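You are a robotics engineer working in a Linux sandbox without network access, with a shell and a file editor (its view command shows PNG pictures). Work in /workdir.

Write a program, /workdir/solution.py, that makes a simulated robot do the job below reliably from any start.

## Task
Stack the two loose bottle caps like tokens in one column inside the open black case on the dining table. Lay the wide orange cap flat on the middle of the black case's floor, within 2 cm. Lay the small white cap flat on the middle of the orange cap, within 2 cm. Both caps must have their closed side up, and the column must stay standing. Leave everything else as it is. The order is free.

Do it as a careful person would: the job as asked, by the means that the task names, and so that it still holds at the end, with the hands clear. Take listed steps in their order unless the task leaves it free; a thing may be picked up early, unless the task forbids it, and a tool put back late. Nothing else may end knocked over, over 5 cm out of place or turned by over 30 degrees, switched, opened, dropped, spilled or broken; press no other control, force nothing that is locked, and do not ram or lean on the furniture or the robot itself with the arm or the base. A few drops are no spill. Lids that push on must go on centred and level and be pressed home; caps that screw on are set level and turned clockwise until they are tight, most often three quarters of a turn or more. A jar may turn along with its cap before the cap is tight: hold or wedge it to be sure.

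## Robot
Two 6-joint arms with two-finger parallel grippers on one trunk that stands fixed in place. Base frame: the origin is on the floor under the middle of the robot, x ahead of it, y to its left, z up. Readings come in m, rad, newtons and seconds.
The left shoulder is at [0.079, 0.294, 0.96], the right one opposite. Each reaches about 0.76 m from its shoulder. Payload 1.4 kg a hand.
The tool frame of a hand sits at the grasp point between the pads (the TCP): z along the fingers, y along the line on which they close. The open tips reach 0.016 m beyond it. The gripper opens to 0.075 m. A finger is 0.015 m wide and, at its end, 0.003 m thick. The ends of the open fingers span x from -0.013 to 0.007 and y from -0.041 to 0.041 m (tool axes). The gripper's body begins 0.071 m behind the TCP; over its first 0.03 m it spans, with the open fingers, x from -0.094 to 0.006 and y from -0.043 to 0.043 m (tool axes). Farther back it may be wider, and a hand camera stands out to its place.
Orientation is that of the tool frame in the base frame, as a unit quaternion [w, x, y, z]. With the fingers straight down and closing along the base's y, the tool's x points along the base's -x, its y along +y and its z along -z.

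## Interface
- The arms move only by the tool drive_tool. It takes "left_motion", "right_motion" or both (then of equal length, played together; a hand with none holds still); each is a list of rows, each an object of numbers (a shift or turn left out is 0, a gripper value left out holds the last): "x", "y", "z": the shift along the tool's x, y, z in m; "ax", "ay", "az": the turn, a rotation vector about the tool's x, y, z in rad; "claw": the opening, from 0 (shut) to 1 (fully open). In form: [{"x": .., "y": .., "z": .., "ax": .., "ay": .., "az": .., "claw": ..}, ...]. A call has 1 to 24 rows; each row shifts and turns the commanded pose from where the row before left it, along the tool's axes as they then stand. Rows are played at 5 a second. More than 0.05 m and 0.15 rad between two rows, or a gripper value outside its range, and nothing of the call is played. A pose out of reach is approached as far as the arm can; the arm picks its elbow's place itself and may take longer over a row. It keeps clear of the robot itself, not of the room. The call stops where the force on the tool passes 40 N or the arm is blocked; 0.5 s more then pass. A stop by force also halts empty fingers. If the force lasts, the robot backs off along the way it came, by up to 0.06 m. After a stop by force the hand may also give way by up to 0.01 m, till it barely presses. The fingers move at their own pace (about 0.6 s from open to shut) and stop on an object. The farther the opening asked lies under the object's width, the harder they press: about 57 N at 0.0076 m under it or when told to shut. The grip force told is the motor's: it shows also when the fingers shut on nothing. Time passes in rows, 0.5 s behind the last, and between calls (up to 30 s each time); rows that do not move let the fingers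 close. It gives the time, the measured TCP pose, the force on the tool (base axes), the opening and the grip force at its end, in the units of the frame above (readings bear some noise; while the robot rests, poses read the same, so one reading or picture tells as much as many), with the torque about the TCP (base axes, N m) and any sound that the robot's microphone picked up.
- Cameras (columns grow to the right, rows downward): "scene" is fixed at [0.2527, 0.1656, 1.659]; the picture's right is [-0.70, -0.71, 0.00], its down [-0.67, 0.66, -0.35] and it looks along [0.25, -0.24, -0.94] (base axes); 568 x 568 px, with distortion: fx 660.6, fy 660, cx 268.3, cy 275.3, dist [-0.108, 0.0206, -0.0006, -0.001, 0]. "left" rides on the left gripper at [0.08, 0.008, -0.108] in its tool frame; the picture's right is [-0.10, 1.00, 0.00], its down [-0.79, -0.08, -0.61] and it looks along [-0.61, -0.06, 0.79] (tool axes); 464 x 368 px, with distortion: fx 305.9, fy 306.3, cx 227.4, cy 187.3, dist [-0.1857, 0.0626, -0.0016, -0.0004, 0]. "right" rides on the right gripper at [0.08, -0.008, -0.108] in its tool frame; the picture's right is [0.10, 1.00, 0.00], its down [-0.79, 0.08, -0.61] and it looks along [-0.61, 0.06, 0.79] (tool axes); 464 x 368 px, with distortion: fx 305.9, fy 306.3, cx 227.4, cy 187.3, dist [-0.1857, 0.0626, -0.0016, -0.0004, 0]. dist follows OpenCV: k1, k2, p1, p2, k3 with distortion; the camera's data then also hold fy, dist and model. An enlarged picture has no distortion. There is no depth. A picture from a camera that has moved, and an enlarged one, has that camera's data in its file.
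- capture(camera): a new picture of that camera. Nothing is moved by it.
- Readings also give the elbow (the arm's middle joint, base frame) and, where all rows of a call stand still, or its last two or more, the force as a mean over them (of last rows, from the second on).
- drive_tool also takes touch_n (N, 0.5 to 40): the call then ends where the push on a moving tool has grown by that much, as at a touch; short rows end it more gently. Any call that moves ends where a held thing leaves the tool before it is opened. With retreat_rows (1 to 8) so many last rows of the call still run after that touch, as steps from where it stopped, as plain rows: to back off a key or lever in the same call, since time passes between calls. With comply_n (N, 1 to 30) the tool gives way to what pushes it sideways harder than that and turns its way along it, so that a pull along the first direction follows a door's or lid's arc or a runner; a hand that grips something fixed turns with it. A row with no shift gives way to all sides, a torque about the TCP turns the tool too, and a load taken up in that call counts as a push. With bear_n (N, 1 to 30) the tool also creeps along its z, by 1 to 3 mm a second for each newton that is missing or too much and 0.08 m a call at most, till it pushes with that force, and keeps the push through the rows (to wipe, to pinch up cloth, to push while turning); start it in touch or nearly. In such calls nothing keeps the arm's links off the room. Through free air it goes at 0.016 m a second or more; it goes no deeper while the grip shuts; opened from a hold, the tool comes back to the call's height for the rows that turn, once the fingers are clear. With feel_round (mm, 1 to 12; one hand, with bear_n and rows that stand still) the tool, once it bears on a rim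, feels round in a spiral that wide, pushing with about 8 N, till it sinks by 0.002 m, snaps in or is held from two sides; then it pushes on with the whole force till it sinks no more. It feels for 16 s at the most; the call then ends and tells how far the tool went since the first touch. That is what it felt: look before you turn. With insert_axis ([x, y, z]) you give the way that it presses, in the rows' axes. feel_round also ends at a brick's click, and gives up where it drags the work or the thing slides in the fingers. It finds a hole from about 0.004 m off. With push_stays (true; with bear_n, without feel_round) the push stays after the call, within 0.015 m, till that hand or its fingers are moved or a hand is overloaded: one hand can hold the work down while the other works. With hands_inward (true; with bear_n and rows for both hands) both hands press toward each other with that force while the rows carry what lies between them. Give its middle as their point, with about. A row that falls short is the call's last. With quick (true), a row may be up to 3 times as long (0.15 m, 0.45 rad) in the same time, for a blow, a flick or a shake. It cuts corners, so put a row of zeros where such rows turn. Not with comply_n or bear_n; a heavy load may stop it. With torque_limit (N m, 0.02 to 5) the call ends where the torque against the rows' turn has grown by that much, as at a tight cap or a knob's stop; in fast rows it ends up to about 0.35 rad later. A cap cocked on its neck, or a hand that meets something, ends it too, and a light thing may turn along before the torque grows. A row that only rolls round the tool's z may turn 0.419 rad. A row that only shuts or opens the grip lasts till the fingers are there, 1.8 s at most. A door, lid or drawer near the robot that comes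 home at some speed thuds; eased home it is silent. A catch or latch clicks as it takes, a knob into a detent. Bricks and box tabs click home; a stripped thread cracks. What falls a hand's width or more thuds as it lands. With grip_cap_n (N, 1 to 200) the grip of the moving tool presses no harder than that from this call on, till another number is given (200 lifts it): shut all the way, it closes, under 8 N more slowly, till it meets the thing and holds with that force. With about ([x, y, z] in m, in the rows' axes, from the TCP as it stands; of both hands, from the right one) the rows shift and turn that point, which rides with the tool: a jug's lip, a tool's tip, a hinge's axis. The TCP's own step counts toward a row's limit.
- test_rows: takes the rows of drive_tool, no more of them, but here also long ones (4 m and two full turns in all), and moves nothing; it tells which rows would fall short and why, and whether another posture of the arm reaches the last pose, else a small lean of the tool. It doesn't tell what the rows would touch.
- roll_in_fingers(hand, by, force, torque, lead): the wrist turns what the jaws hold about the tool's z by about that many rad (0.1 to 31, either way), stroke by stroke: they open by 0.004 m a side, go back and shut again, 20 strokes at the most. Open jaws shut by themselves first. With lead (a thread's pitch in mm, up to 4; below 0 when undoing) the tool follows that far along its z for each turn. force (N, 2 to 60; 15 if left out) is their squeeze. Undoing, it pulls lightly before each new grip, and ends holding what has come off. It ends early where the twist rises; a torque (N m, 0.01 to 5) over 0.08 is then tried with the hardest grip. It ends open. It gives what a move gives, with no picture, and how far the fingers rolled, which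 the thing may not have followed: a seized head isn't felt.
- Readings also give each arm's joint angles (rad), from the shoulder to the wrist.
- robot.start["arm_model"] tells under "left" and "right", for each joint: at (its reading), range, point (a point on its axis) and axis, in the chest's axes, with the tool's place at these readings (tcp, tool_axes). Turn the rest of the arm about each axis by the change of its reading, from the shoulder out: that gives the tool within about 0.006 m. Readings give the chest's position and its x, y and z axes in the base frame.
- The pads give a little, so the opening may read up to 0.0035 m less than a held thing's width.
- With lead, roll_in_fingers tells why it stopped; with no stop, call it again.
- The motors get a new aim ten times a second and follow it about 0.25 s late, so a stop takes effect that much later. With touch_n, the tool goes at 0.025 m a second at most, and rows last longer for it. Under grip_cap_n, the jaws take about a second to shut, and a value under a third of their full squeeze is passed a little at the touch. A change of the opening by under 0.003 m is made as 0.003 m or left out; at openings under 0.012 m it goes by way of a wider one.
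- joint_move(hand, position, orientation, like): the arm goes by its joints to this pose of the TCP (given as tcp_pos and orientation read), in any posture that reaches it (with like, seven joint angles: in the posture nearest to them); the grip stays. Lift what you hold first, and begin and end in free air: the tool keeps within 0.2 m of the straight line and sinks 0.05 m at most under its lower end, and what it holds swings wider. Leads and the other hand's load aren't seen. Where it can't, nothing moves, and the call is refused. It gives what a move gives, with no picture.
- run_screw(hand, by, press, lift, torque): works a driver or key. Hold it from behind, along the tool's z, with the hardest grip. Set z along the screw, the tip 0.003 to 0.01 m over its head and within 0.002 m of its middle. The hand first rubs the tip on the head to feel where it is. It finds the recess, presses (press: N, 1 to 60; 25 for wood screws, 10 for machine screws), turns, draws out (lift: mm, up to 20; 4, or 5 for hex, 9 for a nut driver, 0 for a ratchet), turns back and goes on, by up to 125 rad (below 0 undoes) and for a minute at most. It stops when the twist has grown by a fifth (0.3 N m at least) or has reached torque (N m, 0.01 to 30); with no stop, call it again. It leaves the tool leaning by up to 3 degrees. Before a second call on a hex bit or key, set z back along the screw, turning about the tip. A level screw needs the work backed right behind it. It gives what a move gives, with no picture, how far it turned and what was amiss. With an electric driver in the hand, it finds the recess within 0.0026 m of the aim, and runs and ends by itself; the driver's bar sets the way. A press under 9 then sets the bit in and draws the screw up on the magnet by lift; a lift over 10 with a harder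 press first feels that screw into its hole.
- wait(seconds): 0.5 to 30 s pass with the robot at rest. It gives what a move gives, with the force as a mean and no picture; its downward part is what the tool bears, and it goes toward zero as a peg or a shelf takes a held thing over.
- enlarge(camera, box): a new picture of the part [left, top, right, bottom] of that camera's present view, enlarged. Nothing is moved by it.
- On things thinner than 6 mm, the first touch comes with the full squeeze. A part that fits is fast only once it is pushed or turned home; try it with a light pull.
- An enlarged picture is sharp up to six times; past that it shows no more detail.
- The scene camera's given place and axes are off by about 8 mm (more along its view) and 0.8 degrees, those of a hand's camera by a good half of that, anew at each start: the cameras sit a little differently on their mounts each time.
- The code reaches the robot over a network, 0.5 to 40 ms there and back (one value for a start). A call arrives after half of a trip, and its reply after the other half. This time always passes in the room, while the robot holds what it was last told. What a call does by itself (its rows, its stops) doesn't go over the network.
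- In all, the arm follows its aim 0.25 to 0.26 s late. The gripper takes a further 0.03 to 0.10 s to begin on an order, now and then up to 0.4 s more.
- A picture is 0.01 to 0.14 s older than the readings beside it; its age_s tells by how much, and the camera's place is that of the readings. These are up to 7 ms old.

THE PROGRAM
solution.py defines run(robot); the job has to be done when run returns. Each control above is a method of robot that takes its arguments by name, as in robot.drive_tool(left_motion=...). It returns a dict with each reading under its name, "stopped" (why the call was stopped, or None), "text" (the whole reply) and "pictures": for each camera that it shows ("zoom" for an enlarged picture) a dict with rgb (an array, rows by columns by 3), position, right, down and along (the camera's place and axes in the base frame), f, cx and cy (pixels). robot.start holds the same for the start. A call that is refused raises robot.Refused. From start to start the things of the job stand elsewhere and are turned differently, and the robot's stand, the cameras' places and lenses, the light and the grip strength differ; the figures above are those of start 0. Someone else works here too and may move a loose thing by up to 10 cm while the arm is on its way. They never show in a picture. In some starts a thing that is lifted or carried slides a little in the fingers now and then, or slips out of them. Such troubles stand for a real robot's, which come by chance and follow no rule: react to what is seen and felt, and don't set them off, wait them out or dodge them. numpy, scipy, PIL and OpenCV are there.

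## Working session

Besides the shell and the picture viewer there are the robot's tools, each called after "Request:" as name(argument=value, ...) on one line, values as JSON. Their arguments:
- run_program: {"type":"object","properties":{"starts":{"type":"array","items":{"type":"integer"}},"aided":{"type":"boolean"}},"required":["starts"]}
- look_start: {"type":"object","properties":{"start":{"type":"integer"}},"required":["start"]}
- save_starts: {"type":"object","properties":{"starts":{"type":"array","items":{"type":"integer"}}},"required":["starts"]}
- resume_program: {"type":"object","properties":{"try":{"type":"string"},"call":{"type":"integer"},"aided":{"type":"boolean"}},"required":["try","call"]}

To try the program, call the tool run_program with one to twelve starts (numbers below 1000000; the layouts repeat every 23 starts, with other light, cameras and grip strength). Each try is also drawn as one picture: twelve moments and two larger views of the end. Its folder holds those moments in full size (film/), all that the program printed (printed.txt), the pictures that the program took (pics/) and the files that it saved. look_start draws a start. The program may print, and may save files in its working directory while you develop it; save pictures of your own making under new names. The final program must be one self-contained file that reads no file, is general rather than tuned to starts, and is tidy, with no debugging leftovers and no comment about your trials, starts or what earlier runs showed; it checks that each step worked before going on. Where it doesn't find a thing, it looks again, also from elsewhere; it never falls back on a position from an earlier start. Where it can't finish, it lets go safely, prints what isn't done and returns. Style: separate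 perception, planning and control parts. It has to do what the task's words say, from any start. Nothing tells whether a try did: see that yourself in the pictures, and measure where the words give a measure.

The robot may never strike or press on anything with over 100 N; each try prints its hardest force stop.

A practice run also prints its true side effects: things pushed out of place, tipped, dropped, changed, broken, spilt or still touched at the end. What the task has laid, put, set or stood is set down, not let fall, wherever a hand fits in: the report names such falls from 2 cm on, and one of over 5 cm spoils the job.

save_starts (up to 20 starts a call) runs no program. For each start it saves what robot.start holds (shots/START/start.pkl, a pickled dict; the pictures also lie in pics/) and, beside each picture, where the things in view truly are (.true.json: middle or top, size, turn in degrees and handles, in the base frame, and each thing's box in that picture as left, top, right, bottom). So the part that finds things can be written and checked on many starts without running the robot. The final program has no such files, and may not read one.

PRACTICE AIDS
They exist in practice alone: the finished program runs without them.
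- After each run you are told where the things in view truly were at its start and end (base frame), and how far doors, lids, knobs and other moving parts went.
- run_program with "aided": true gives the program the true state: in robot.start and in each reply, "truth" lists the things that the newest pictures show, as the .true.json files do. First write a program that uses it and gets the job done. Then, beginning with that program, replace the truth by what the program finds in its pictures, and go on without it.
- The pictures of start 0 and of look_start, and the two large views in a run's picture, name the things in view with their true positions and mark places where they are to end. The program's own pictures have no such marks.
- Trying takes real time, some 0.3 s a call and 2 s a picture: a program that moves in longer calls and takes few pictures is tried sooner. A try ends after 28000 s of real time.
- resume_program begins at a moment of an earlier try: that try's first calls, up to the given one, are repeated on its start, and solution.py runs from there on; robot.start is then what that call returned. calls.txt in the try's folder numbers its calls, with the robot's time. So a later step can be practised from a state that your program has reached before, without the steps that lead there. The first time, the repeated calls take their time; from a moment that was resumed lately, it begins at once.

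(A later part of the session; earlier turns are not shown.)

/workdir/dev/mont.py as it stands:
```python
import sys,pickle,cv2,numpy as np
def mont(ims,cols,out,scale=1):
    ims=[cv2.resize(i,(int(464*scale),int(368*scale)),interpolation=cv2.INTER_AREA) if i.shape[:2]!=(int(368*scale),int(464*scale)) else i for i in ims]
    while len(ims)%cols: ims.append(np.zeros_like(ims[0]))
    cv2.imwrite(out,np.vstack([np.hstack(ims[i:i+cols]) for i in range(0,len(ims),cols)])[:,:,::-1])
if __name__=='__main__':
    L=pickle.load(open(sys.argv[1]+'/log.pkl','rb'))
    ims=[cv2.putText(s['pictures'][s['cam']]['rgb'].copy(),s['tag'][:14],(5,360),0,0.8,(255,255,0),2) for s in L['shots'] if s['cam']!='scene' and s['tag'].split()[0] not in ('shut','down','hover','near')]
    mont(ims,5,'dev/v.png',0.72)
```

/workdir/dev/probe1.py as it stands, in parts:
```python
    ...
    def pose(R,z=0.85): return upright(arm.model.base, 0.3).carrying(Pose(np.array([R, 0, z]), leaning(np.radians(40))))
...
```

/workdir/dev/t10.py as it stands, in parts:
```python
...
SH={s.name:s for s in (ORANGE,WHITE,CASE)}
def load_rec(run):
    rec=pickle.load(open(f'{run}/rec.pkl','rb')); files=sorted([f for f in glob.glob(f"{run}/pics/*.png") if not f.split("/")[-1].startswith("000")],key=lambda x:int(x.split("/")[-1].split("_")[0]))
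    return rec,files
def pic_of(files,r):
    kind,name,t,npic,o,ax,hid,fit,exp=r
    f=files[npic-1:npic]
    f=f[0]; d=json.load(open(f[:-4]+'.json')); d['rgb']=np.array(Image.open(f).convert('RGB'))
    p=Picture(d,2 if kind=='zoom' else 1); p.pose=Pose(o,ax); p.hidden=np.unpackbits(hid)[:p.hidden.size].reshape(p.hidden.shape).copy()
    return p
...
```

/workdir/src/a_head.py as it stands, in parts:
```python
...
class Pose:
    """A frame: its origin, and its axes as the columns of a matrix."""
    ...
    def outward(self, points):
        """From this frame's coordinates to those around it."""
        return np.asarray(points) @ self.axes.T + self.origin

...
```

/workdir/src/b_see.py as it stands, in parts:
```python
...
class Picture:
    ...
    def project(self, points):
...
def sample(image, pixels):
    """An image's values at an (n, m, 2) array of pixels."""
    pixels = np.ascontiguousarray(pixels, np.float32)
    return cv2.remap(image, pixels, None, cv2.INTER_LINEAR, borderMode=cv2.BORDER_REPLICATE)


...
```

```bash
cd /workdir && cat src/f_ctl.py
```

```text
# =============================================================================
# Control
# =============================================================================

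JOINT_PLAY = np.array([4, 11, 7, 6, 4, 4]) * 1e-3       # how far friction lets each joint trail
JOINT_PACE = np.array([10, 6, 12, 12, 12, 12]) * 1e-2   # rad a row
GRIP_FORCE = 20
FREE_PACE, CARRY_PACE, FINE_PACE = 0.04, 0.025, 0.015   # m a row
CREEP = 0.002                                           # a cap slides forward so far as it is set down
STILL = {"x": 0.0}


class Arm:
    """One arm with its gripper and its camera."""

    def __init__(self, robot, side):
        self.robot, self.side, self.reading = robot, side, robot.start
        self.model = ArmModel(robot.start["arm_model"][side], np.array(robot.start["chest position"]))
        self.aim = self.joints          # the commanded posture
        self.trail = np.zeros(6)        # how far each joint lags behind it by friction
        self.mount = None               # the camera in the tool's frame, going by the fingers

    @property
    def joints(self):
        return np.array(self.reading[f"{self.side}_joint angles"])[MOVING_JOINTS]

    @property
    def tool(self):
        w, x, y, z = self.reading[f"{self.side}_orientation"]
        return Pose(np.array(self.reading[f"{self.side}_tcp_pos"]), Rotation.from_quat([x, y, z, w]).as_matrix())

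    @property
    def gap(self):
        return self.reading[f"{self.side}_finger_gap"]

    def drive(self, rows, **options):
        """Plays rows; tells whether all of them were played."""
        self.reading = self.robot.drive_tool(**{f"{self.side}_motion": rows}, **options)
        if self.reading["stopped"] or "out of reach" in self.reading["text"]:
            trace("stop", self.reading["stopped"], self.reading["text"])
            self.aim, self.trail = self.joints, np.zeros(6)
            if self.reading["stopped"]:
                raise Setback(f"the {self.side} arm was stopped: {self.reading['stopped']}")
            return False
        return True

    def command(self, aim, pace):
        """Leads the commanded posture to a new one, easing in and out so that the soft joints do not swing."""
        aim = np.clip(aim, *self.model.bounds(ELBOW_FOR_AIMS))
        arc = self.model.arc(*self.model.forward([self.aim, aim]), np.linspace(0, 1, 17)[1:-1])
        way = np.array([self.aim, *self.model.inverse(arc, ELBOW_FOR_AIMS)[0], aim])
        lengths = np.linalg.norm(np.diff(self.model.chain(way)[0], axis=0), axis=1)
        efforts = np.maximum(lengths / pace, (np.abs(np.diff(way, axis=0)) / JOINT_PACE).max(axis=1))
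        marks = np.r_[0.0, np.cumsum(efforts + 1e-9)]
        postures = np.column_stack([np.interp(eased(marks[-1]), marks, angles) for angles in way.T])
        for change in np.diff(postures, axis=0):
            self.trail = np.clip(self.trail + change, -JOINT_PLAY, JOINT_PLAY)
        self.aim, rows = aim, rows_along(self.model.forward(postures)) + [STILL] * (2 if marks[-1] > 0.5 else 0)
        for first in range(0, len(rows), 24):
            if not self.drive(rows[first:first + 24]):
                break

    def advance(self, change, pace):
        """Turns the joints by so much, taking up their play."""
        moving = np.abs(change) > 0.0012
        return self.command(self.aim + moving * (change + np.sign(change) * JOINT_PLAY - self.trail), pace)

    def reaches(self, pose, tilt=np.radians(18)):
        """Whether the tool gets to a pose, if need be by tilting so much."""
        _, (miss,), (twist,) = self.model.inverse([pose])
        return miss < 0.01 and twist < tilt

    def move(self, pose, pace=FREE_PACE, tolerance=0.008, tries=2):
        """Brings the tool to a pose, correcting for sag by the readings."""
        if not self.reaches(pose):
            raise Setback(f"the {self.side} arm does not reach far enough")
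        (goal,), (miss,), (twist,) = self.model.inverse([pose])
        for _ in range(tries):
            self.advance(goal - self.joints, pace)
            error = np.linalg.norm(self.tool.origin - pose.origin)
            trace("move", self, pose, goal, twist)
            if error < tolerance + miss:
                return
        if error > 0.025:
            raise Setback(f"the {self.side} arm did not get to where it was sent")

    def set_gap(self, gap):
        self.drive([{"claw": min(gap / FULL_GAP, 1.0)}, STILL, STILL, STILL], grip_cap_n=GRIP_FORCE)

    def capture(self):
        return Picture(self.robot.capture(camera=self.side)["pictures"][self.side])

    def calibrate(self):
        """Measures how the camera sits against the fingers."""
        for _ in range(2):
            self.set_gap(0.0)
            shut = self.capture()
            self.set_gap(FULL_GAP)
            picture = self.capture()
            fingers = find_fingers(picture, shut, self.tool, self.gap)
            trace("fingers", self, picture, fingers)
            if fingers.support > 0.45:
                self.mount = fingers.pose.seeing(picture.pose)
                return

    def look(self):
        """A picture in whose frame the fingers are just where the readings have them."""
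        picture = self.capture()
        if self.mount:
            picture.pose = self.tool.carrying(self.mount)
        hide_fingers(picture, self.tool, self.gap)
        return picture

    def rise(self, z, pace=CARRY_PACE):
        """Goes up to a height: straight, or drawing in where the arm is stretched."""
        tool = self.tool
        if tool.origin[2] < z - 0.005:
            inward = -level(self.model.bearing(tool.origin))
            goals = [Pose(at_height(tool.origin, z) + inward * back, tool.axes) for back in (0.0, 0.02, 0.05, 0.1)]
            self.move(next(filter(self.reaches, goals), goals[-1]), pace, 0.015)

    def swing(self, bearing, radius=0.29, z=1.0, lean=np.radians(25)):
        """Goes high over the table to a bearing from the shoulder; outward bearings count positive."""
        bearing *= np.sign(self.model.base[1])
        goal = upright(self.model.base, bearing).carrying(Pose(np.array([radius, 0.0, z]), leaning(lean)))
        if np.linalg.norm(goal.origin - self.tool.origin) > 0.025:
            self.rise(TABLE_Z + 0.13)
            self.move(goal, tolerance=0.02)

    def park(self):
        self.swing(0.7)


def eased(length):
    """Marks from 0 to a length, at most 1 apart and closer toward both ends."""
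    count = int(np.ceil(length + min(4.0, 3 * np.sqrt(length))))
    speeds = np.minimum(1.0, np.minimum(np.arange(count) + 0.5, count - 0.5 - np.arange(count)) / 4)
    return np.r_[0.0, np.cumsum(speeds)] * length / speeds.sum()


def rows_along(poses):
    """The rows that lead through poses, with steps that are too long split up."""
    rows = []
    for start, end in zip(poses, poses[1:]):
        step = start.seeing(end)
        twist = turn_vector(step.axes)
        count = 1 + int(max(np.linalg.norm(step.origin) / 0.049, np.linalg.norm(twist) / 0.148))
        for part in range(count):
            values = np.r_[step.origin @ turn(twist * part / count), twist] / count
            rows.append(dict(zip(("x", "y", "z", "ax", "ay", "az"), map(float, values))))
    return rows


class Handler:
    """Carries out one transfer, steering by the hand's camera."""

    def __init__(self, arm, transfer, places):
        self.arm, self.plan, self.cap, self.places = arm, transfer, transfer.cap, places
        self.planned = transfer.take.site   # where the hand works, as the survey has it
        self.site = self.planned            # ... and as the hand's camera sees it
        self.held = None                    # the cap in the tool's frame

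    # ---- Looking ----

    def expected(self, shape):
        return self.site.carrying(self.planned.seeing(self.places[shape]))

    def look(self, walls):
        """A picture with all that hides things marked; notes how a held cap lies in the fingers now."""
        picture, tool = self.arm.look(), self.arm.tool
        if walls:
            hide_near_walls(picture, self.expected(CASE))
        if self.held:
            self.check_hold()
            fit = locate_held(picture, self.cap, tool.carrying(self.held))
            trace("held", self.cap, picture, fit, tool.carrying(self.held))
            self.held = tool.seeing(fit.pose)
            picture.hide(fit.pose.outward(self.cap.corners), 3)
        return picture

    def glimpse(self, shape, spread, tilt, in_view=0.45):
        """Corrects the site by a thing that lies there; tells whether enough of that was seen."""
        picture = self.look(walls=shape is not CASE and in_case(self.places[CASE], self.planned.origin))
        expected = self.expected(shape)
        if share_in_view(picture, shape, expected) < in_view:
            return False
        fit = locate(picture, shape, expected, spread, tilt)
        trace("find", shape, picture, fit, expected)
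        if fit.support < (0.7 if shape is CASE else 0.55) or fit.visible < in_view:
            return False
        self.site = fit.pose.carrying(self.places[shape].seeing(self.planned))
        return True

    def sight(self, shape, spread, tilt):
        """As glimpse, for a thing that has to be seen before the hand may go on."""
        if not self.glimpse(shape, spread, tilt, in_view=0.2):
            raise Setback(f"the {shape.name} is not where it was")

    # ---- Taking ----

    def take(self):
        arm, cap, grasp = self.arm, self.cap, pinching(self.plan.lean)
        arm.move(self.site.carrying(looking_out(self.plan.lean)), tolerance=0.015)
        if arm.mount is None:
            arm.calibrate()
        if abs(arm.gap - self.plan.take.gap) > 0.003:
            arm.set_gap(self.plan.take.gap)
        self.sight(cap, 0.02, 0.04)
        arm.move(self.site.carrying(grasp.shifted(HOVER)), CARRY_PACE)
        self.sight(cap, 0.008, 0.03)
        if not arm.reaches(self.site.carrying(grasp), min(MOST_LEAN - self.plan.lean, np.radians(12))):
            raise Setback(f"the {cap.name} is too far for the {arm.side} arm")
        spare = arm.gap / 2 - cap.radius
        for _ in range(3):
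            if abs(self.site.inward(arm.tool.origin)[1]) < spare - 0.005:
                break
            arm.move(self.site.carrying(grasp.shifted(HOVER)), FINE_PACE, 0.002)
            self.glimpse(cap, 0.004, 0.01)
        for slack in (1.0, 1.0, 1.3, 1.6, 2.0):
            arm.move(self.site.carrying(grasp), FINE_PACE, tries=1)
            self.glimpse(cap, 0.004, 0.01)
            error = self.site.inward(arm.tool.outward(PINCH)) - UP * PINCH_HEIGHT
            trace("grasp", error)
            if np.all(np.abs(error) < slack * np.array([0.003, 0.004, 0.0025])):
                break
        else:
            raise Setback(f"the fingers did not get round the {cap.name}")
        arm.set_gap(0.0)
        self.check_hold()
        seen = arm.tool.seeing(self.site)
        self.held = Pose(seen.origin * [1, 0, 1], leaning(np.arctan2(seen.axes[0, 2], seen.axes[2, 2]) + np.pi).T)

    def check_hold(self):
        if not -0.007 < self.arm.gap - 2 * self.cap.radius < 0.003:
            raise Setback(f"the {self.cap.name} is not in the fingers")

    # ---- Carrying ----

    def holding_at(self, shift):
        """The tool's pose that holds the cap flat, shifted from the site."""
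        return self.site.carrying(upright(shift)).carrying(self.held.seeing(upright(np.zeros(3))))

    def cap_on_site(self):
        """The held cap's middle and its lowest point's height, in the site's frame."""
        cap = self.site.seeing(self.arm.tool.carrying(self.held))
        return cap.origin[:2], cap.outward(self.cap.corners)[:, 2].min()

    def lift(self):
        """The shift from the site up to the height at which the cap is carried."""
        return UP * (self.plan.height - self.planned.origin[2])

    def carry(self):
        arm, plan = self.arm, self.plan
        arm.move(self.holding_at(self.lift()), FINE_PACE, 0.005)
        self.look(walls=False)
        misreading = (self.site.origin - self.planned.origin)[2]
        self.planned = plan.put.site
        self.site = self.planned.shifted(UP * (max(misreading, -0.005) if plan.onto else misreading))
        if plan.onto:
            arm.move(self.holding_at(self.lift() + BEFORE_CASE), CARRY_PACE)
            self.sight(CASE, 0.02, 0.05)
        arm.move(self.holding_at(self.lift()), CARRY_PACE)
        if plan.onto:
            self.sight(plan.onto, 0.006, 0.02)

    # ---- Putting down ----

    def lower(self, doubt):
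        """Sinks in small steps till the cap stands; tells whether it did so at about the site's height.

        doubt is how well that height is known.  A touch shows in the hand's falling behind its command.
        """
        arm, step = self.arm, 0.003
        height = wanted = self.cap_on_site()[1]
        poses = [arm.tool.shifted(-self.site.axes[:, 2] * drop) for drop in np.arange(0.0, height + 0.03, step)]
        postures = arm.model.inverse(poses, ELBOW_FOR_AIMS)[0]
        for change in np.diff(postures, axis=0):
            arm.advance(change, FINE_PACE)
            wanted, height = wanted - step, self.cap_on_site()[1]
            trace("lower", wanted, self.cap_on_site())
            if height < 0.002 - doubt or height - wanted > (0.005 if height < doubt else 0.012):
                break
        ease = round(max(height - wanted - 0.002, 0.0) / step)
        if ease:
            arm.command(arm.aim - ease * change, FINE_PACE)
        return height < doubt + 0.008

    def put(self):
        arm, doubt = self.arm, 0.004 if self.plan.onto else 0.012
        for slack in (1.0, 1.4, 2.0):
            slant = self.site.inward(arm.tool.outward(self.held.origin))[2] - self.cap_on_site()[1]
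            arm.move(self.holding_at([-CREEP, 0.0, 0.008 + doubt + slant]), FINE_PACE, tries=1)
            if self.plan.onto is ORANGE:
                self.glimpse(ORANGE, 0.004, 0.01)
            else:
                self.look(walls=self.plan.onto is CASE)
            trace("low", self.cap_on_site())
            if np.linalg.norm(self.cap_on_site()[0] + [CREEP, 0.0]) < 0.005 * slack:
                break
        if not self.lower(doubt):
            raise Setback(f"the {self.cap.name} met something on its way down")
        self.let_go()

    def let_go(self):
        self.held = None
        self.arm.set_gap(self.arm.gap + 0.014)
        self.arm.rise(self.arm.tool.origin[2] + 0.05, FINE_PACE)

    def put_back(self, site):
        """Returns the held cap to where it was taken or, failing that, sets it down where it is."""
        arm = self.arm
        try:
            arm.rise(self.plan.height + 0.03)
            self.site = site
            arm.move(self.holding_at(UP * (self.plan.height - self.plan.take.site.origin[2])), CARRY_PACE)
            arm.move(self.holding_at(UP * 0.014), FINE_PACE)
        except Setback:
            self.site = upright(at_height(arm.tool.origin, site.origin[2]))
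        try:
            self.lower(0.008)
        finally:
            self.let_go()

    def run(self):
        """Takes, carries and puts down the cap; whatever happens, the hand ends up without it."""
        home = None
        try:
            self.take()
            home = self.site
            self.carry()
            self.put()
        except Setback:
            if self.held and self.arm.gap > self.cap.radius:
                self.put_back(home)
            elif self.arm.gap < self.plan.take.gap - 0.003:
                self.arm.set_gap(self.plan.take.gap)
            raise
```

```bash
cd /workdir && cat src/g_job.py dev/build.sh dev/harness.py dev/ed.py
```

```text
# =============================================================================
# The job
# =============================================================================

ROUNDS = 12


class Job:
    def __init__(self, robot):
        self.robot = robot
        self.arms = {side: Arm(robot, side) for side in ("left", "right")}
        self.table, self.places, self.failures = None, {}, []

    def look_from_above(self):
        picture = Picture(self.robot.capture(camera="scene")["pictures"]["scene"])
        self.table = TableMap(picture)
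        self.places = survey_from_above(self.robot, picture, (CASE, WHITE, ORANGE))
        return len(self.places) == 3

    def survey(self):
        """Finds the three things, if need be with the arms farther aside or by the hands' cameras."""
        for bearing in (0.7, 1.1):
            for arm in self.arms.values():
                arm.swing(bearing)
            if self.look_from_above():
                return
        for arm in self.arms.values():
            for bearing in (0.0, -0.5, -0.9):
                if len(self.places) < 3:
                    arm.swing(bearing, radius=0.32, z=0.96, lean=np.radians(15))
                    self.places = {**survey_by_hand(arm.look(), self.places), **self.places}
            arm.park()

    def advance(self):
        """Looks at the table and makes the next transfer; tells whether the job is done."""
        self.survey()
        trace("places", self.places)
        for shape in (CASE, ORANGE):
            if shape not in self.places:
                raise Setback(f"the {shape.name} was not found")
        move = next_move(self.places)
        if move is None:
            return True
        cap, onto, aside = move
        if cap not in self.places:
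            raise Setback(f"the {cap.name} was not found")
        models = {side: arm.model for side, arm in self.arms.items()}
        plan = Planner(models, self.table, self.places, cap, self.failures).transfer(onto, aside)
        trace("plan", plan)
        print(f"The {plan.side} hand moves the {cap.name} to the {plan.onto.name if plan.onto else 'bare table'}.")
        handler = Handler(self.arms[plan.side], plan, self.places)
        try:
            handler.run()
        except Setback:
            self.failures.append((plan.side, handler.planned))
            raise
        return False

    def report(self):
        for cap, onto in ((ORANGE, CASE), (WHITE, ORANGE)):
            distance = offset(self.places, cap, onto)
            if distance < 0.02:
                print(f"The {cap.name} lies {1000 * distance:.0f} mm from the middle of the {onto.name}.")
            else:
                print(f"Not done: the {cap.name} is not on the middle of the {onto.name}.")


def run(robot):
    job = Job(robot)
    for _ in range(ROUNDS):
        try:
            if job.advance():
                break
        except (Setback, robot.Refused) as setback:
            print(f"Setback: {setback}.")
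    job.report()
#!/bin/bash
cd /workdir
if [ "$1" = final ]; then cat src/[a-g]_*.py | grep -v '^ *trace(' > solution.py; else cat src/[a-g]_*.py dev/harness.py > solution.py; fi
python -c "import ast;ast.parse(open('/workdir/solution.py').read())" && wc -l solution.py


# ---- development only ----
import pickle, sys, time, traceback
np.set_printoptions(precision=1, suppress=True, linewidth=220)
_log = {'f': None, 'ims': [], 'robot': None, 'rec': []}
def _w(*a): print(f"[{_log['robot'].t:6.1f}]", *a, file=_log['f'], flush=True)
def _snap(label, picture, pose, pts, crop):
    im = (255 * (np.clip(picture.rgb, 0, 255) / 255) ** 0.7).astype(np.uint8)
    cs, _ = cv2.findContours(picture.hidden, cv2.RETR_LIST, cv2.CHAIN_APPROX_NONE); cv2.drawContours(im, cs, -1, (255, 0, 255), 1)
    for p in np.clip(picture.project(pose.outward(pts)), -2000, 2000): cv2.circle(im, (int(p[0] * 8), int(p[1] * 8)), 7, (0, 255, 0), -1, cv2.LINE_AA, 3)
    im = cv2.resize(im, (464, 368), interpolation=cv2.INTER_AREA)
    cv2.putText(im, f"{_log['robot'].t:.0f} " + label, (5, 360), 0, 0.9, (255, 255, 0), 2); _log['ims'].append(im)
def trace(kind, *a):
    if kind in ('zoom', 'find', 'held'):
        shape, picture, fit = a[:3]
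        d = a[3].seeing(fit.pose) if len(a) > 3 else fit.pose
        _w(kind, shape.name, f'sup {fit.on_edges if kind == "held" else fit.support:.2f} vis {fit.visible:.2f}', 'd', d.origin * 1000, np.degrees(turn_vector(d.axes)), 'at', fit.pose.origin * 1000, f'tilt {np.degrees(fit.pose.tilt):.1f}')
        _snap(f'{kind} {shape.name[0]} {fit.merit:.2f}', picture, fit.pose, silhouette(picture, shape)(fit.pose)[0][::2], shape is not CASE)
        _log['rec'].append((kind, shape.name, _log['robot'].t, _log['robot'].npic, picture.pose.origin, picture.pose.axes, np.packbits(picture.hidden), (fit.pose.origin, fit.pose.axes), (a[3].origin, a[3].axes) if len(a) > 3 else None))
    elif kind == 'fingers':
        arm, picture, fit = a; _w(kind, f'{fit.support:.2f}', arm.tool.inward(fit.pose.origin) * 1000)
        _snap(f'fingers {fit.support:.2f}', picture, fit.pose, np.vstack([spread_along(finger(FINGER_OUTLINE, sd, .075), np.ones(5), 20)[0] for sd in (-1, 1)]), False)
    elif kind == 'move':
        arm, pose, goal, twist = a; _w('  move', arm.side, pose.origin * 1000, 'err', (arm.tool.origin - pose.origin) * 1000, f'elbow {goal[2]:.2f} twist {np.degrees(twist):.1f} gap {arm.gap * 1000:.1f}', 'F', arm.reading[arm.side + '_wrist_force'])
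    elif kind == 'plan':
        p = a[0]; hd = lambda s: np.degrees(np.arctan2(s.site.axes[1, 0], s.site.axes[0, 0]))
        _w('PLAN', p.cap.name, p.onto and p.onto.name, p.side, f'lean {np.degrees(p.lean):.0f} take {hd(p.take):.0f} ({p.take.cost:.1f}, gap {p.take.gap:.3f}) put {hd(p.put):.0f} ({p.put.cost:.1f}) h {p.height:.3f} cost {p.cost:.1f}', p.put.site.origin * 1000)
    elif kind == 'places': _w('PLACES', {k.name: (v.origin * 1000).round(0).tolist() for k, v in a[0].items()})
    elif kind == 'stop': _w('STOP', a[0], [l for l in a[1].split('\n') if not l.startswith(('left_', 'right_', 'chest', 't:'))])
    elif kind == 'grasp': _w('grasp err', a[0] * 1000)
    elif kind == 'lower': _w('  lower', f'want {a[0] * 1000:.1f} is {a[1][1] * 1000:.1f}', a[1][0] * 1000, _log['robot'].tr())
    elif kind == 'low': _w('low', a[0][0] * 1000, f'{a[0][1] * 1000:.1f}')
    else: _w(kind, *a)
class _Robot:
    def __init__(s, r): s.r = r; s.start = r.start; s.Refused = r.Refused; s.t = 0.0; s.truth = None; s.npic = 0
    def tr(s): return ''
    def __getattr__(s, name):
        def call(**kw):
            out = getattr(s.r, name)(**kw); s.t = out.get('t', s.t); s.npic += bool(out.get('pictures'))
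            odd = [l for l in out['text'].split('\n') if any(k in l.lower() for k in ('sound', 'thud', 'click', 'heard'))]
            if odd: _w('SOUND', odd)
            if 'truth' in out and out.get('pictures'):
                _w('    truth', {t['name'][:3]: (t.get('centre') or t.get('top'), t.get('tilt')) for t in out['truth'] if t['name'][:3] in ('det', 'lot', 'bla')})
            return out
        return call
_run = run
def run(robot):
    _log.update(f=open('out.txt', 'w'), ims=[], rec=[], robot=_Robot(robot))
    import builtins
    def both(*a, **k):
        builtins.print(*a, **k)
        if 'file' not in k and a and a[0].startswith(('Setback', 'Not', 'The')): builtins.print('>>>', *a, file=_log['f'], flush=True)
    globals()['print'] = both
    try: _run(_log['robot'])
    except Exception: traceback.print_exc(file=_log['f']); raise
    finally:
        ims = _log['ims']; _log['f'].close(); pickle.dump(_log['rec'], open('rec.pkl', 'wb'))
        for k in range(0, len(ims), 30):
            part = [cv2.resize(i, (310, 246), interpolation=cv2.INTER_AREA) for i in ims[k:k + 30]]
            while len(part) % 6: part.append(np.zeros_like(part[0]))
            cv2.imwrite(f'seen{k // 30}.jpg', np.vstack([np.hstack(part[i:i + 6]) for i in range(0, len(part), 6)])[:, :, ::-1])
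def sub(path, old, new):
    path='/workdir/'+path; s=open(path).read(); assert s.count(old)==1, (path, s.count(old), old); open(path,'w').write(s.replace(old,new))
def between(path, a, b, new):
    path='/workdir/'+path; s=open(path).read(); i=s.index(a); j=s.index(b,i) if b else len(s); open(path,'w').write(s[:i]+new+s[j:])
A,B,C,D,P,F,G=('src/'+n+'.py' for n in ('a_head','b_see','c_table','d_survey','e_plan','f_ctl','g_job'))
```

```bash
cd /workdir && ls runs | tail -20; ls runs/*016* | head -20; cat dev/stats.py; cat dev/why.py
```

```text
013_start116
014_start116
015_start104
015_start113
015_start116
015_start120
015_start123
015_start126
016_start5001
016_start5002
016_start5003
016_start5004
016_start5005
016_start5006
016_start5007
016_start5008
016_start5009
016_start5010
016_start5011
016_start5012
runs/016_start5001:
calls.txt
film
film.png
out.txt
pics
printed.txt
rec.pkl
seen0.jpg
solution.py

runs/016_start5002:
calls.txt
film
film.png
out.txt
pics
printed.txt
rec.pkl
seen0.jpg
import re,glob,sys,collections,numpy as np
S=collections.defaultdict(list)
for d in sum((sorted(glob.glob(g)) for g in sys.argv[1:]),[]):
    n=0;stage=''
    for l in open(d+'/out.txt'):
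        if 'PLAN' in l: n=0;stage='take';cap=l[14]
        m=re.search(r'(find|held) (\w+) \w+ sup (\S+) vis (\S+) d \[(.*?)\] \[(.*?)\]',l)
        if not m: continue
        if m[1]=='held':
            if stage=='take': stage='put';n=0
            key=f'held {m[2]}'
        else: key=f'{cap} {stage}{min(n,2)} {m[2]}'; n+=1
        S[key].append((float(m[3]),float(m[4]),np.linalg.norm(np.array(m[5].split(),float)),np.linalg.norm(np.array(m[6].split(),float)),d.split('start')[1]))
for k in sorted(S):
    a=np.array([x[:4] for x in S[k]]); w=sorted(S[k])[:3]
    print(f'{k:18s} n{len(a):3d} sup',np.percentile(a[:,0],[0,10,50]).round(2),'vis',np.percentile(a[:,1],[0,10,50]).round(2),'d',np.percentile(a[:,2],[50,90,100]).round(1),'rot',np.percentile(a[:,3],[50,100]).round(1),'worst',[x[4] for x in w],'far',max(S[k],key=lambda x:x[2])[4])
import sys,re
n=int(sys.argv[2]); L=open(sys.argv[1]+'/out.txt').read().split('\n'); shown=0
plans=[i for i,l in enumerate(L) if 'PLAN' in l]+[len(L)]
for a,b in zip(plans,plans[1:]):
    seg=L[a:b]
    if any('Setback' in l for l in seg) and shown<n:
        shown+=1
        for l in seg:
            if 'zoom' in l or '>>> The' in l or 'grasp' in l: continue
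            print(re.sub(r' +',' ',l)[:165])
            if 'Setback' in l: break
```

```bash
cd /workdir && python dev/stats.py 'runs/011_*' 'runs/012_*' 'runs/015_*' 'runs/016_*'; grep -h Setback runs/01[1256]_*/out.txt | sed 's/.*>>> //' | sort | uniq -c; cat runs/016_start5001/printed.txt; cat runs/016_start5001/out.txt | cut -c1-200
```

```text
held orange        n202 sup [0.74 0.9  0.98] vis [0.28 0.65 0.68] d [0.  1.5 5.6] rot [0.  7.5] worst ['116', '111', '123'] far 111
held white         n192 sup [0.11 0.71 0.94] vis [0.49 0.57 0.62] d [0.  2.4 9.4] rot [ 0.  14.8] worst ['106', '103', '106'] far 105
o put0 black       n 60 sup [0.77 0.87 0.98] vis [0.46 0.6  0.77] d [19.  27.2 38.3] rot [3.8 7.1] worst ['5003', '113', '113'] far 104
o put1 black       n 50 sup [0.16 0.47 0.98] vis [0.34 0.38 0.43] d [ 4.3 17.  26.5] rot [0.4 4.4] worst ['123', '123', '123'] far 104
o take0 orange     n 61 sup [0.89 0.94 0.99] vis [0.89 1.   1.  ] d [20.5 33.1 45.3] rot [1.9 3. ] worst ['104', '104', '105'] far 104
o take1 orange     n 60 sup [0.86 0.9  0.97] vis [0.46 1.   1.  ] d [3.7 6.1 8. ] rot [1.1 2.6] worst ['107', '104', '101'] far 106
o take2 orange     n 98 sup [0.79 0.84 0.92] vis [1. 1. 1.] d [2.5 4.3 5.7] rot [0.2 0.5] worst ['104', '104', '105'] far 104
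w put0 black       n 46 sup [0.82 0.9  0.98] vis [0.49 0.68 0.81] d [17.6 25.6 40. ] rot [3.5 7.1] worst ['108', '5007', '114'] far 5006
w put1 orange      n 44 sup [0.59 0.64 0.94] vis [0.4  0.71 1.  ] d [ 6.2  8.2 16.1] rot [0.4 0.8] worst ['122', '5002', '103'] far 126
w put2 orange      n 43 sup [0.   0.74 0.84] vis [0.   0.53 0.76] d [ 2.8  5.5 15.1] rot [0.1 0.3] worst ['106', '5002', '106'] far 107
w take0 white      n 55 sup [0.74 0.96 1.  ] vis [0.64 1.   1.  ] d [18.5 29.6 43.4] rot [1.2 2.3] worst ['110', '126', '5011'] far 126
w take1 white      n 55 sup [0.68 0.88 0.97] vis [1. 1. 1.] d [ 4.   9.  26.2] rot [1.  3.4] worst ['110', '126', '111'] far 120
w take2 white      n101 sup [0.21 0.58 0.86] vis [0.61 1.   1.  ] d [2.2 5.3 9.6] rot [0.1 0.4] worst ['120', '120', '120'] far 120
      6 Setback: the black case is not where it was.
      1 Setback: the left arm did not get to where it was sent.
      2 Setback: the left arm does not reach far enough.
      2 Setback: the orange cap met something on its way down.
     12 Setback: the orange cap was not found.
     10 Setback: the right arm did not get to where it was sent.
      5 Setback: the right arm does not reach far enough.
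      6 Setback: the white cap is not where it was.
      1 Setback: the white cap is too far for the right arm.
      1 Setback: the white cap met something on its way down.
The right hand moves the orange cap to the black case.
The right hand moves the white cap to the orange cap.
The orange cap lies 5 mm from the middle of the black case.
The white cap lies 3 mm from the middle of the orange cap.
[   3.5]   move left [ 281.7  486.9 1000. ] err [-0.6 -0.8  0.2] elbow 1.91 twist 0.0 gap 75.0 F [2.3, 1.2, 0.5]
[   8.3]   move right [ 281.7 -486.7 1000. ] err [-2.  -0.5  0.7] elbow 1.91 twist 0.0 gap 75.0 F [2.5, -0.7, 1.9]
[   8.3] zoom black case sup 0.99 vis 1.00 d [587.1 -11.2 739.5] [ -0.   -0.  122.3] at [587.1 -11.2 739.5] tilt 0.0
[   8.3] zoom white cap sup 0.94 vis 1.00 d [372.2 198.2 745.5] [ 0.  0. -0.] at [372.2 198.2 745.5] tilt 0.0
[   8.3] zoom orange cap sup 0.96 vis 1.00 d [301.3 127.2 750.6] [ 0.  0. -0.] at [301.3 127.2 750.6] tilt 0.0
[   8.3] PLACES {'black case': [584.0, -10.0, 760.0], 'orange cap': [303.0, 126.0, 760.0], 'white cap': [373.0, 196.0, 760.0]}
[   8.3] PLAN orange cap black case right lean 34 take 60 (0.0, gap 0.075) put 29 (0.0) h 0.820 cost 0.0 [583.9  -9.9 764. ]
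>>> The right hand moves the orange cap to the black case.
[  16.5]   move right [277.9  83.  885. ] err [-2.1  1.2 -2.1] elbow 1.70 twist 0.0 gap 75.0 F [-1.5, -4.8, 0.1]
[  24.1] fingers 0.92 [-8.2 -0.4  3.4]
[  24.1] find orange cap sup 1.00 vis 1.00 d [-10.8  12.7   9.3] [ 1.6  1.  -0. ] at [291.8 139.1 769.3] tilt 1.9
[  26.6]   move right [284.8 123.1 832.3] err [-1.2 -1.2 -1.3] elbow 1.78 twist 0.0 gap 74.7 F [-0.3, -1.7, 1.3]
[  26.6] find orange cap sup 0.99 vis 1.00 d [-1.9 -2.3 -0.4] [ 0.9  0.6 -0. ] at [289.9 136.8 768.9] tilt 2.9
[  29.0]   move right [287.3 130.3 789.9] err [0.7 1.4 2.2] elbow 1.80 twist 0.0 gap 74.7 F [0.1, -0.1, 2.0]
[  29.0] find orange cap sup 0.93 vis 1.00 d [ 2.6 -4.  -0.1] [ 0.3  0.2 -0. ] at [292.5 132.9 768.5] tilt 3.3
[  29.0] grasp err [3.8 4.5 2.2]
[  30.6]   move right [290.  126.3 789.6] err [ 0.6  0.2 -1. ] elbow 1.82 twist 0.0 gap 74.7 F [0.1, 2.5, -1.0]
[  30.6] find orange cap sup 0.94 vis 1.00 d [ 0.3 -0.9  1.3] [ 0.1  0.1 -0. ] at [292.8 131.9 769.8] tilt 3.4
[  30.6] grasp err [ 1.1  0.3 -2.3]
[  36.9]   move right [292.8 123.4 848.6] err [-0.9 -2.1 -1.6] elbow 1.76 twist 0.0 gap 44.2 F [-0.1, 0.6, -2.1]
[  36.9] held orange cap sup 0.92 vis 0.67 d [0. 0. 0.] [0. 0. 0.] at [293.8 126.8 828.1] tilt 3.3
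[  41.1]   move right [535.4 -36.7 848.9] err [1.4 1.5 2.7] elbow 1.35 twist 0.0 gap 44.2 F [-3.6, -2.2, 1.3]
[  41.1] held orange cap sup 0.96 vis 0.67 d [0. 0. 0.] [0. 0. 0.] at [541.7 -32.6 832.6] tilt 0.5
[  41.1] find black case sup 0.95 vis 0.82 d [ 1.9 -7.7 -3.1] [-2.5 -3.2 -1.7] at [589.3  -4.2 766.7] tilt 4.1
[  43.7]   move right [583.9 -12.2 845.4] err [-0.3 -0.6 -0.6] elbow 0.98 twist 0.0 gap 44.2 F [-7.8, -3.5, -0.5]
[  43.7] held orange cap sup 0.96 vis 0.67 d [0. 0. 0.] [0. 0. 0.] at [588.5  -9.  826. ] tilt 4.2
[  43.7] find black case sup 0.95 vis 0.48 d [ 2.2 -0.1 -0.9] [ 0.2  0.  -0. ] at [588.2  -2.2 766. ] tilt 3.9
[  46.4]   move right [581.5  -7.9 800.8] err [0.2 1.5 1.9] elbow 1.05 twist 0.0 gap 44.2 F [1.1, 0.0, 2.3]
[  46.4] held orange cap sup 0.96 vis 0.38 d [0. 0. 0.] [0. 0. 0.] at [586.7  -2.5 783.9] tilt 4.3
[  46.4] low [-0.9  1.4] 13.8
[  47.3]   lower want 10.8 is 8.8 [-2.1  0.8] 
[  48.2]   lower want 7.8 is 7.0 [-2.   0.6] 
[  49.2]   lower want 4.8 is 3.7 [-2.6  0.6] 
[  50.1]   lower want 1.8 is 1.2 [-1.7  0.6] 
[  51.0]   lower want -1.2 is 1.1 [-0.6  0.5] 
[  52.0]   lower want -4.2 is 0.3 [0.4 1.3] 
[  52.9]   lower want -7.2 is 0.5 [1.2 1. ] 
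[  58.1]   move right [584.3  -5.4 840.1] err [ -2.7  -1.4 -15.1] elbow 0.99 twist 0.0 gap 58.2 F [-0.7, -0.9, -2.6]
[  59.8]   move right [584.3  -5.4 840.1] err [-1.   0.1 -1.1] elbow 0.99 twist 0.0 gap 58.2 F [7.2, 3.5, -1.2]
[  62.1]   move right [583.3  -5.3 890. ] err [1.6 0.8 5.1] elbow 0.85 twist 0.0 gap 58.2 F [-2.4, -1.3, -1.4]
[  68.2]   move right [ 281.7 -486.7 1000. ] err [-0.8 -1.1 -1.1] elbow 1.91 twist 0.0 gap 58.2 F [2.5, -1.1, 0.2]
[  68.2] zoom black case sup 0.99 vis 1.00 d [587.1 -11.2 739.4] [ -0.   -0.  122.4] at [587.1 -11.2 739.4] tilt 0.0
[  68.2] zoom white cap sup 0.94 vis 1.00 d [372.3 198.2 745.7] [ 0.  0. -0.] at [372.3 198.2 745.7] tilt 0.0
[  68.2] zoom orange cap sup 0.97 vis 1.00 d [589.3  -6.9 751.6] [ 0. -0. -0.] at [589.3  -6.9 751.6] tilt 0.0
[  68.2] PLACES {'black case': [584.0, -10.0, 760.0], 'orange cap': [587.0, -6.0, 764.0], 'white cap': [373.0, 196.0, 760.0]}
[  68.2] PLAN white cap orange cap right lean 37 take 58 (0.0, gap 0.059) put 29 (0.0) h 0.820 cost 0.2 [587.3  -6.2 784. ]
>>> The right hand moves the white cap to the orange cap.
[  76.7]   move right [346.5 153.8 885. ] err [-0.6  3.3  0.3] elbow 1.05 twist 0.0 gap 58.2 F [-3.7, -7.0, -0.2]
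[  76.7] find white cap sup 0.97 vis 1.00 d [-9.1 14.7  8.9] [ 1.4  1.  -0. ] at [364.1 210.7 768.9] tilt 1.7
[  79.3]   move right [356.2 195.  831.6] err [0.6 1.1 1.1] elbow 1.24 twist 0.0 gap 58.2 F [-0.6, -1.9, 2.0]
[  79.3] find white cap sup 0.96 vis 1.00 d [-1.6 -1.9  0.6] [1.5 0.5 0. ] at [362.5 208.9 769.5] tilt 3.3
[  81.7]   move right [359.4 202.  790.2] err [ 1.6 -1.9  0.8] elbow 1.26 twist 0.0 gap 58.2 F [0.2, 0.6, 2.1]
[  81.7] find white cap sup 0.75 vis 1.00 d [ 2.7 -4.4  0.6] [ 0.2  0.1 -0. ] at [365.2 204.4 769.8] tilt 3.5
[  81.7] grasp err [1.6 2.3 0.3]
[  88.0]   move right [364.6 195.5 850.6] err [-0.8 -0.4 -6.8] elbow 1.20 twist 0.0 gap 28.1 F [0.4, 2.6, -2.4]
[  89.0]   move right [364.6 195.5 850.6] err [-0.1  0.3 -0.4] elbow 1.20 twist 0.0 gap 28.1 F [4.0, 3.9, -0.8]
[  89.0] held white cap sup 0.98 vis 0.64 d [0. 0. 0.] [0. 0. 0.] at [366.8 201.5 829.4] tilt 3.6
[  93.1]   move right [539.  -33.1 850.9] err [-0.4 -1.3  0.3] elbow 1.39 twist 0.0 gap 28.1 F [5.2, 2.9, -1.1]
[  93.1] held white cap sup 0.93 vis 0.64 d [0. 0. 0.] [0. 0. 0.] at [543.2 -31.8 830.2] tilt 0.1
[  93.1] find black case sup 0.99 vis 0.87 d [ 2.6 -8.2 -1.8] [-2.8 -3.2 -1.6] at [589.4  -3.3 768.1] tilt 4.2
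[  95.8]   move right [587.3  -8.  849. ] err [ 0.9 -0.2  5.4] elbow 1.05 twist 0.0 gap 28.1 F [-5.3, -2.4, 1.2]
[  95.8] held white cap sup 0.89 vis 0.64 d [0. 0. 0.] [0. 0. 0.] at [593.3  -4.3 833.7] tilt 4.3
[  95.8] find orange cap sup 0.64 vis 1.00 d [-2.9 -0.5  1.2] [-0.  -0.1 -0. ] at [590.   -0.5 773.5] tilt 4.2
[  98.2]   move right [582.9  -7.7 826.2] err [-0.2  1.6 -0.6] elbow 1.12 twist 0.0 gap 28.1 F [1.4, 0.0, 1.0]
[  98.2] held white cap sup 0.93 vis 0.64 d [0. 0. 0.] [0. 0. 0.] at [587.6  -2.  804.9] tilt 4.6
[  98.2] low [-1.4  1.6] 11.3
[  99.1]   lower want 8.3 is 9.4 [-1.   1.3] 
[ 100.0]   lower want 5.3 is 5.3 [-1.5  1.1] 
[ 101.0]   lower want 2.3 is 2.7 [-1.3  1.3] 
[ 101.9]   lower want -0.7 is -0.1 [-1.2  1.3] 
[ 102.8]   lower want -3.7 is -3.3 [-1.7  1. ] 
[ 107.1]   move right [582.7  -5.7 860.6] err [ 0.7 -0.1 -6.1] elbow 1.05 twist 0.0 gap 42.1 F [1.7, 0.3, -2.1]
[ 109.0]   move right [583.4  -5.8 890. ] err [0.  0.2 1.8] elbow 0.93 twist 0.0 gap 42.1 F [-0.2, -0.3, -1.6]
[ 115.1]   move right [ 281.7 -486.7 1000. ] err [-0.8 -2.1  1.6] elbow 1.91 twist 0.0 gap 42.1 F [3.2, -0.6, 0.3]
[ 115.1] zoom black case sup 0.99 vis 1.00 d [587.1 -11.2 739.4] [ -0.   -0.  122.4] at [587.1 -11.2 739.4] tilt 0.0
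[ 115.1] zoom white cap sup 1.00 vis 1.00 d [587.5  -8.3 765.3] [ 0. -0.  0.] at [587.5  -8.3 765.3] tilt 0.0
[ 115.1] zoom orange cap sup 0.99 vis 1.00 d [589.1  -6.8 753.4] [ 0. -0. -0.] at [589.1  -6.8 753.4] tilt 0.0
[ 115.1] PLACES {'black case': [584.0, -10.0, 760.0], 'orange cap': [587.0, -6.0, 764.0], 'white cap': [585.0, -7.0, 784.0]}
>>> The orange cap lies 5 mm from the middle of the black case.
>>> The white cap lies 3 mm from the middle of the orange cap.
```

```bash
cd /workdir && cat dev/common.py; sed -n 1,40p dev/t10.py; python - <<'E'
import pickle
r=pickle.load(open('/workdir/runs/016_start5001/rec.pkl','rb'))
for x in r[:8]: print(x[:4])
E
ls runs/016_start5001/pics | head -30; cat shots/0/pics/*scene*.true.json 2>/dev/null | head -60 || ls shots/0
```

```text
import sys,pickle,glob,json,time
sys.path.insert(0,'/workdir/dev')
from mont import mont
for f in sorted(glob.glob('/workdir/src/[a-g]_*.py')): exec(compile(open(f).read(),f,'exec'))
def trace(*a): pass
np.set_printoptions(precision=1,suppress=True,linewidth=220)
def truth(r,name):
    for t in r['truth']:
        if t['name']==name: return t
def mount(h):
    s=1 if h=='left' else -1
    ax=np.array([[-0.0973*s,0.9953,0],[-0.787,-0.077*s,-0.612],[-0.6092,-0.0596*s,0.7908]]).T
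    return Pose(np.array([0.0799,0.0079*s,-0.1075]),Rotation.from_matrix(ax).as_matrix())
def tool_of(pic,h):
    m=mount(h); R=pic.pose.axes@m.axes.T; return Pose(pic.pose.origin-R@m.origin,R)
def draw(im,pic,pose,pts,col,k=1):
    for p in pic.project(pose.outward(pts)): cv2.circle(im,(int(round(((p[0]+.5)*k-.5)*8)),int(round(((p[1]+.5)*k-.5)*8))),6,col,-1,cv2.LINE_AA,3)
def bright(pic): return (255*(pic.rgb/255)**0.7).astype(np.uint8)
exec(open('/workdir/dev/common.py').read())
from PIL import Image
SH={s.name:s for s in (ORANGE,WHITE,CASE)}
def load_rec(run):
    rec=pickle.load(open(f'{run}/rec.pkl','rb')); files=sorted([f for f in glob.glob(f"{run}/pics/*.png") if not f.split("/")[-1].startswith("000")],key=lambda x:int(x.split("/")[-1].split("_")[0]))
    return rec,files
def pic_of(files,r):
    kind,name,t,npic,o,ax,hid,fit,exp=r
    f=files[npic-1:npic]
    f=f[0]; d=json.load(open(f[:-4]+'.json')); d['rgb']=np.array(Image.open(f).convert('RGB'))
    p=Picture(d,2 if kind=='zoom' else 1); p.pose=Pose(o,ax); p.hidden=np.unpackbits(hid)[:p.hidden.size].reshape(p.hidden.shape).copy()
    return p
if __name__=='__main__':
    run=sys.argv[1]; rec,files=load_rec(run); ims=[]
    for r in rec:
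        if r[0]=='find' and any(abs(r[2]-float(t))<0.11 for t in sys.argv[2:]):
            p=pic_of(files,r); im=np.ascontiguousarray((255*(p.rgb/255)**0.5).astype(np.uint8)); sh=SH[r[1]]
            for pose,col in ((Pose(*r[7]),(0,255,0)),(Pose(*r[8]),(255,0,0))): draw(im,p,pose,silhouette(p,sh)(pose)[0],col)
            cv2.putText(im,f'{r[2]:.1f}',(5,360),0,.8,(255,255,0),2); ims.append(im)
    while len(ims)%3: ims.append(ims[0]*0)
    Image.fromarray(np.vstack([np.hstack(ims[i:i+3]) for i in range(0,len(ims),3)])).save('/tmp/v.png')
('zoom', 'black case', 8.3, 2)
('zoom', 'white cap', 8.3, 3)
('zoom', 'orange cap', 8.3, 4)
('find', 'orange cap', 24.1, 7)
('find', 'orange cap', 26.6, 8)
('find', 'orange cap', 29.0, 9)
('find', 'orange cap', 30.6, 10)
('held', 'orange cap', 36.9, 11)
000_left.json
000_left.png
000_right.json
000_right.png
000_scene.json
000_scene.png
004_scene.json
004_scene.png
005_zoom.json
005_zoom.png
006_zoom.json
006_zoom.png
007_zoom.json
007_zoom.png
013_right.json
013_right.png
015_right.json
015_right.png
016_right.json
016_right.png
018_right.json
018_right.png
021_right.json
021_right.png
023_right.json
023_right.png
027_right.json
027_right.png
030_right.json
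030_right.png
{"time_s": 0.0, "things": [{"name": "detergent bottle cap", "centre": [0.439, 0.043, 0.77], "size": [0.045, 0.045, 0.02], "yaw": -45.0, "tilt": 0, "foot_top_z": [0.76, 0.78], "box": [220, 334, 254, 369]}, {"name": "black case", "top": [0.639, -0.076, 0.764], "size": [0.147, 0.117], "yaw": -163.0}, {"name": "lotion bottle cap", "centre": [0.51, 0.114, 0.769], "size": [0.029, 0.029, 0.018], "yaw": -45.0, "tilt": 0, "foot_top_z": [0.76, 0.778], "box": [152, 339, 175, 363]}, {"name": "aa battery", "centre": [0.39, 0.135, 0.767], "size": [0.05, 0.014, 0.015], "yaw": -45.0, "tilt": 0, "foot_top_z": [0.76, 0.774], "box": [207, 406, 220, 434]}, {"name": "plastic carrier bag", "centre": [0.524, 0.387, 0.806], "corners": [[0.686, 0.426, 0.817], [0.517, 0.576, 0.831], [0.354, 0.367, 0.831], [0.513, 0.214, 0.801]], "top_z": 0.86, "box": [-41, 373, 94, 582]}, {"name": "storage case", "centre": [0.639, -0.076, 0.779], "size": [0.153, 0.123, 0.038], "yaw": -163.0, "tilt": 0, "foot_top_z": [0.76, 0.797], "box": [133, 140, 267, 259]}, {"name": "overshoe pouch", "centre": [0.731, 0.201, 0.769], "size": [0.187, 0.217, 0.015], "yaw": -105.0, "tilt": 2, "foot_top_z": [0.759, 0.78], "box": [-42, 201, 106, 377]}]}
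```

```bash
cd /workdir && cat > dev/t14.py <<'E'
__name__='x'
exec(open('/workdir/dev/t10.py').read())
out={'orange cap':[], 'white cap':[]}
for run in sorted(glob.glob('runs/012_*')+glob.glob('runs/016_*')):
    rec,files=load_rec(run); prev=None
    for r in rec:
        if r[0]=='find' and r[1]!='black case' and prev=='zoom':
            p=pic_of(files,r); cap=SH[r[1]]; pose=Pose(*r[7])
            rings = np.vstack([np.c_[cap.footprint * size, np.full(len(cap.footprint), cap.height)] for size in (0.1, 0.3, 0.5, 0.7)])
            b = sample(p.logs, p.project(pose.outward(rings))[None]).mean(axis=-1)
            out[r[1]].append((round(float(np.ptp(np.percentile(b,[5,95]))),3),run[-4:]))
        prev=r[0]
for k in out: print(k,sorted(out[k])[::3],sorted(out[k])[-4:])
E
python dev/t14.py
```

```text
orange cap [(0.014, '5004'), (0.03, 't116'), (0.036, 't122'), (0.044, '5006'), (0.046, '5008'), (0.048, 't123'), (0.053, 't123'), (0.062, 't120'), (0.067, '5001'), (0.073, 't118'), (0.088, '5012'), (0.14, 't113')] [(0.088, '5012'), (0.1, '5007'), (0.107, '5011'), (0.14, 't113')]
white cap [(0.012, 't121'), (0.015, '5006'), (0.016, '5011'), (0.018, 't118'), (0.022, '5007'), (0.023, 't123'), (0.025, 't120'), (0.027, 't116'), (0.03, '5010'), (0.031, 't116'), (0.033, 't114'), (0.044, 't120')] [(0.033, 't114'), (0.035, 't120'), (0.036, 't104'), (0.044, 't120')]
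```

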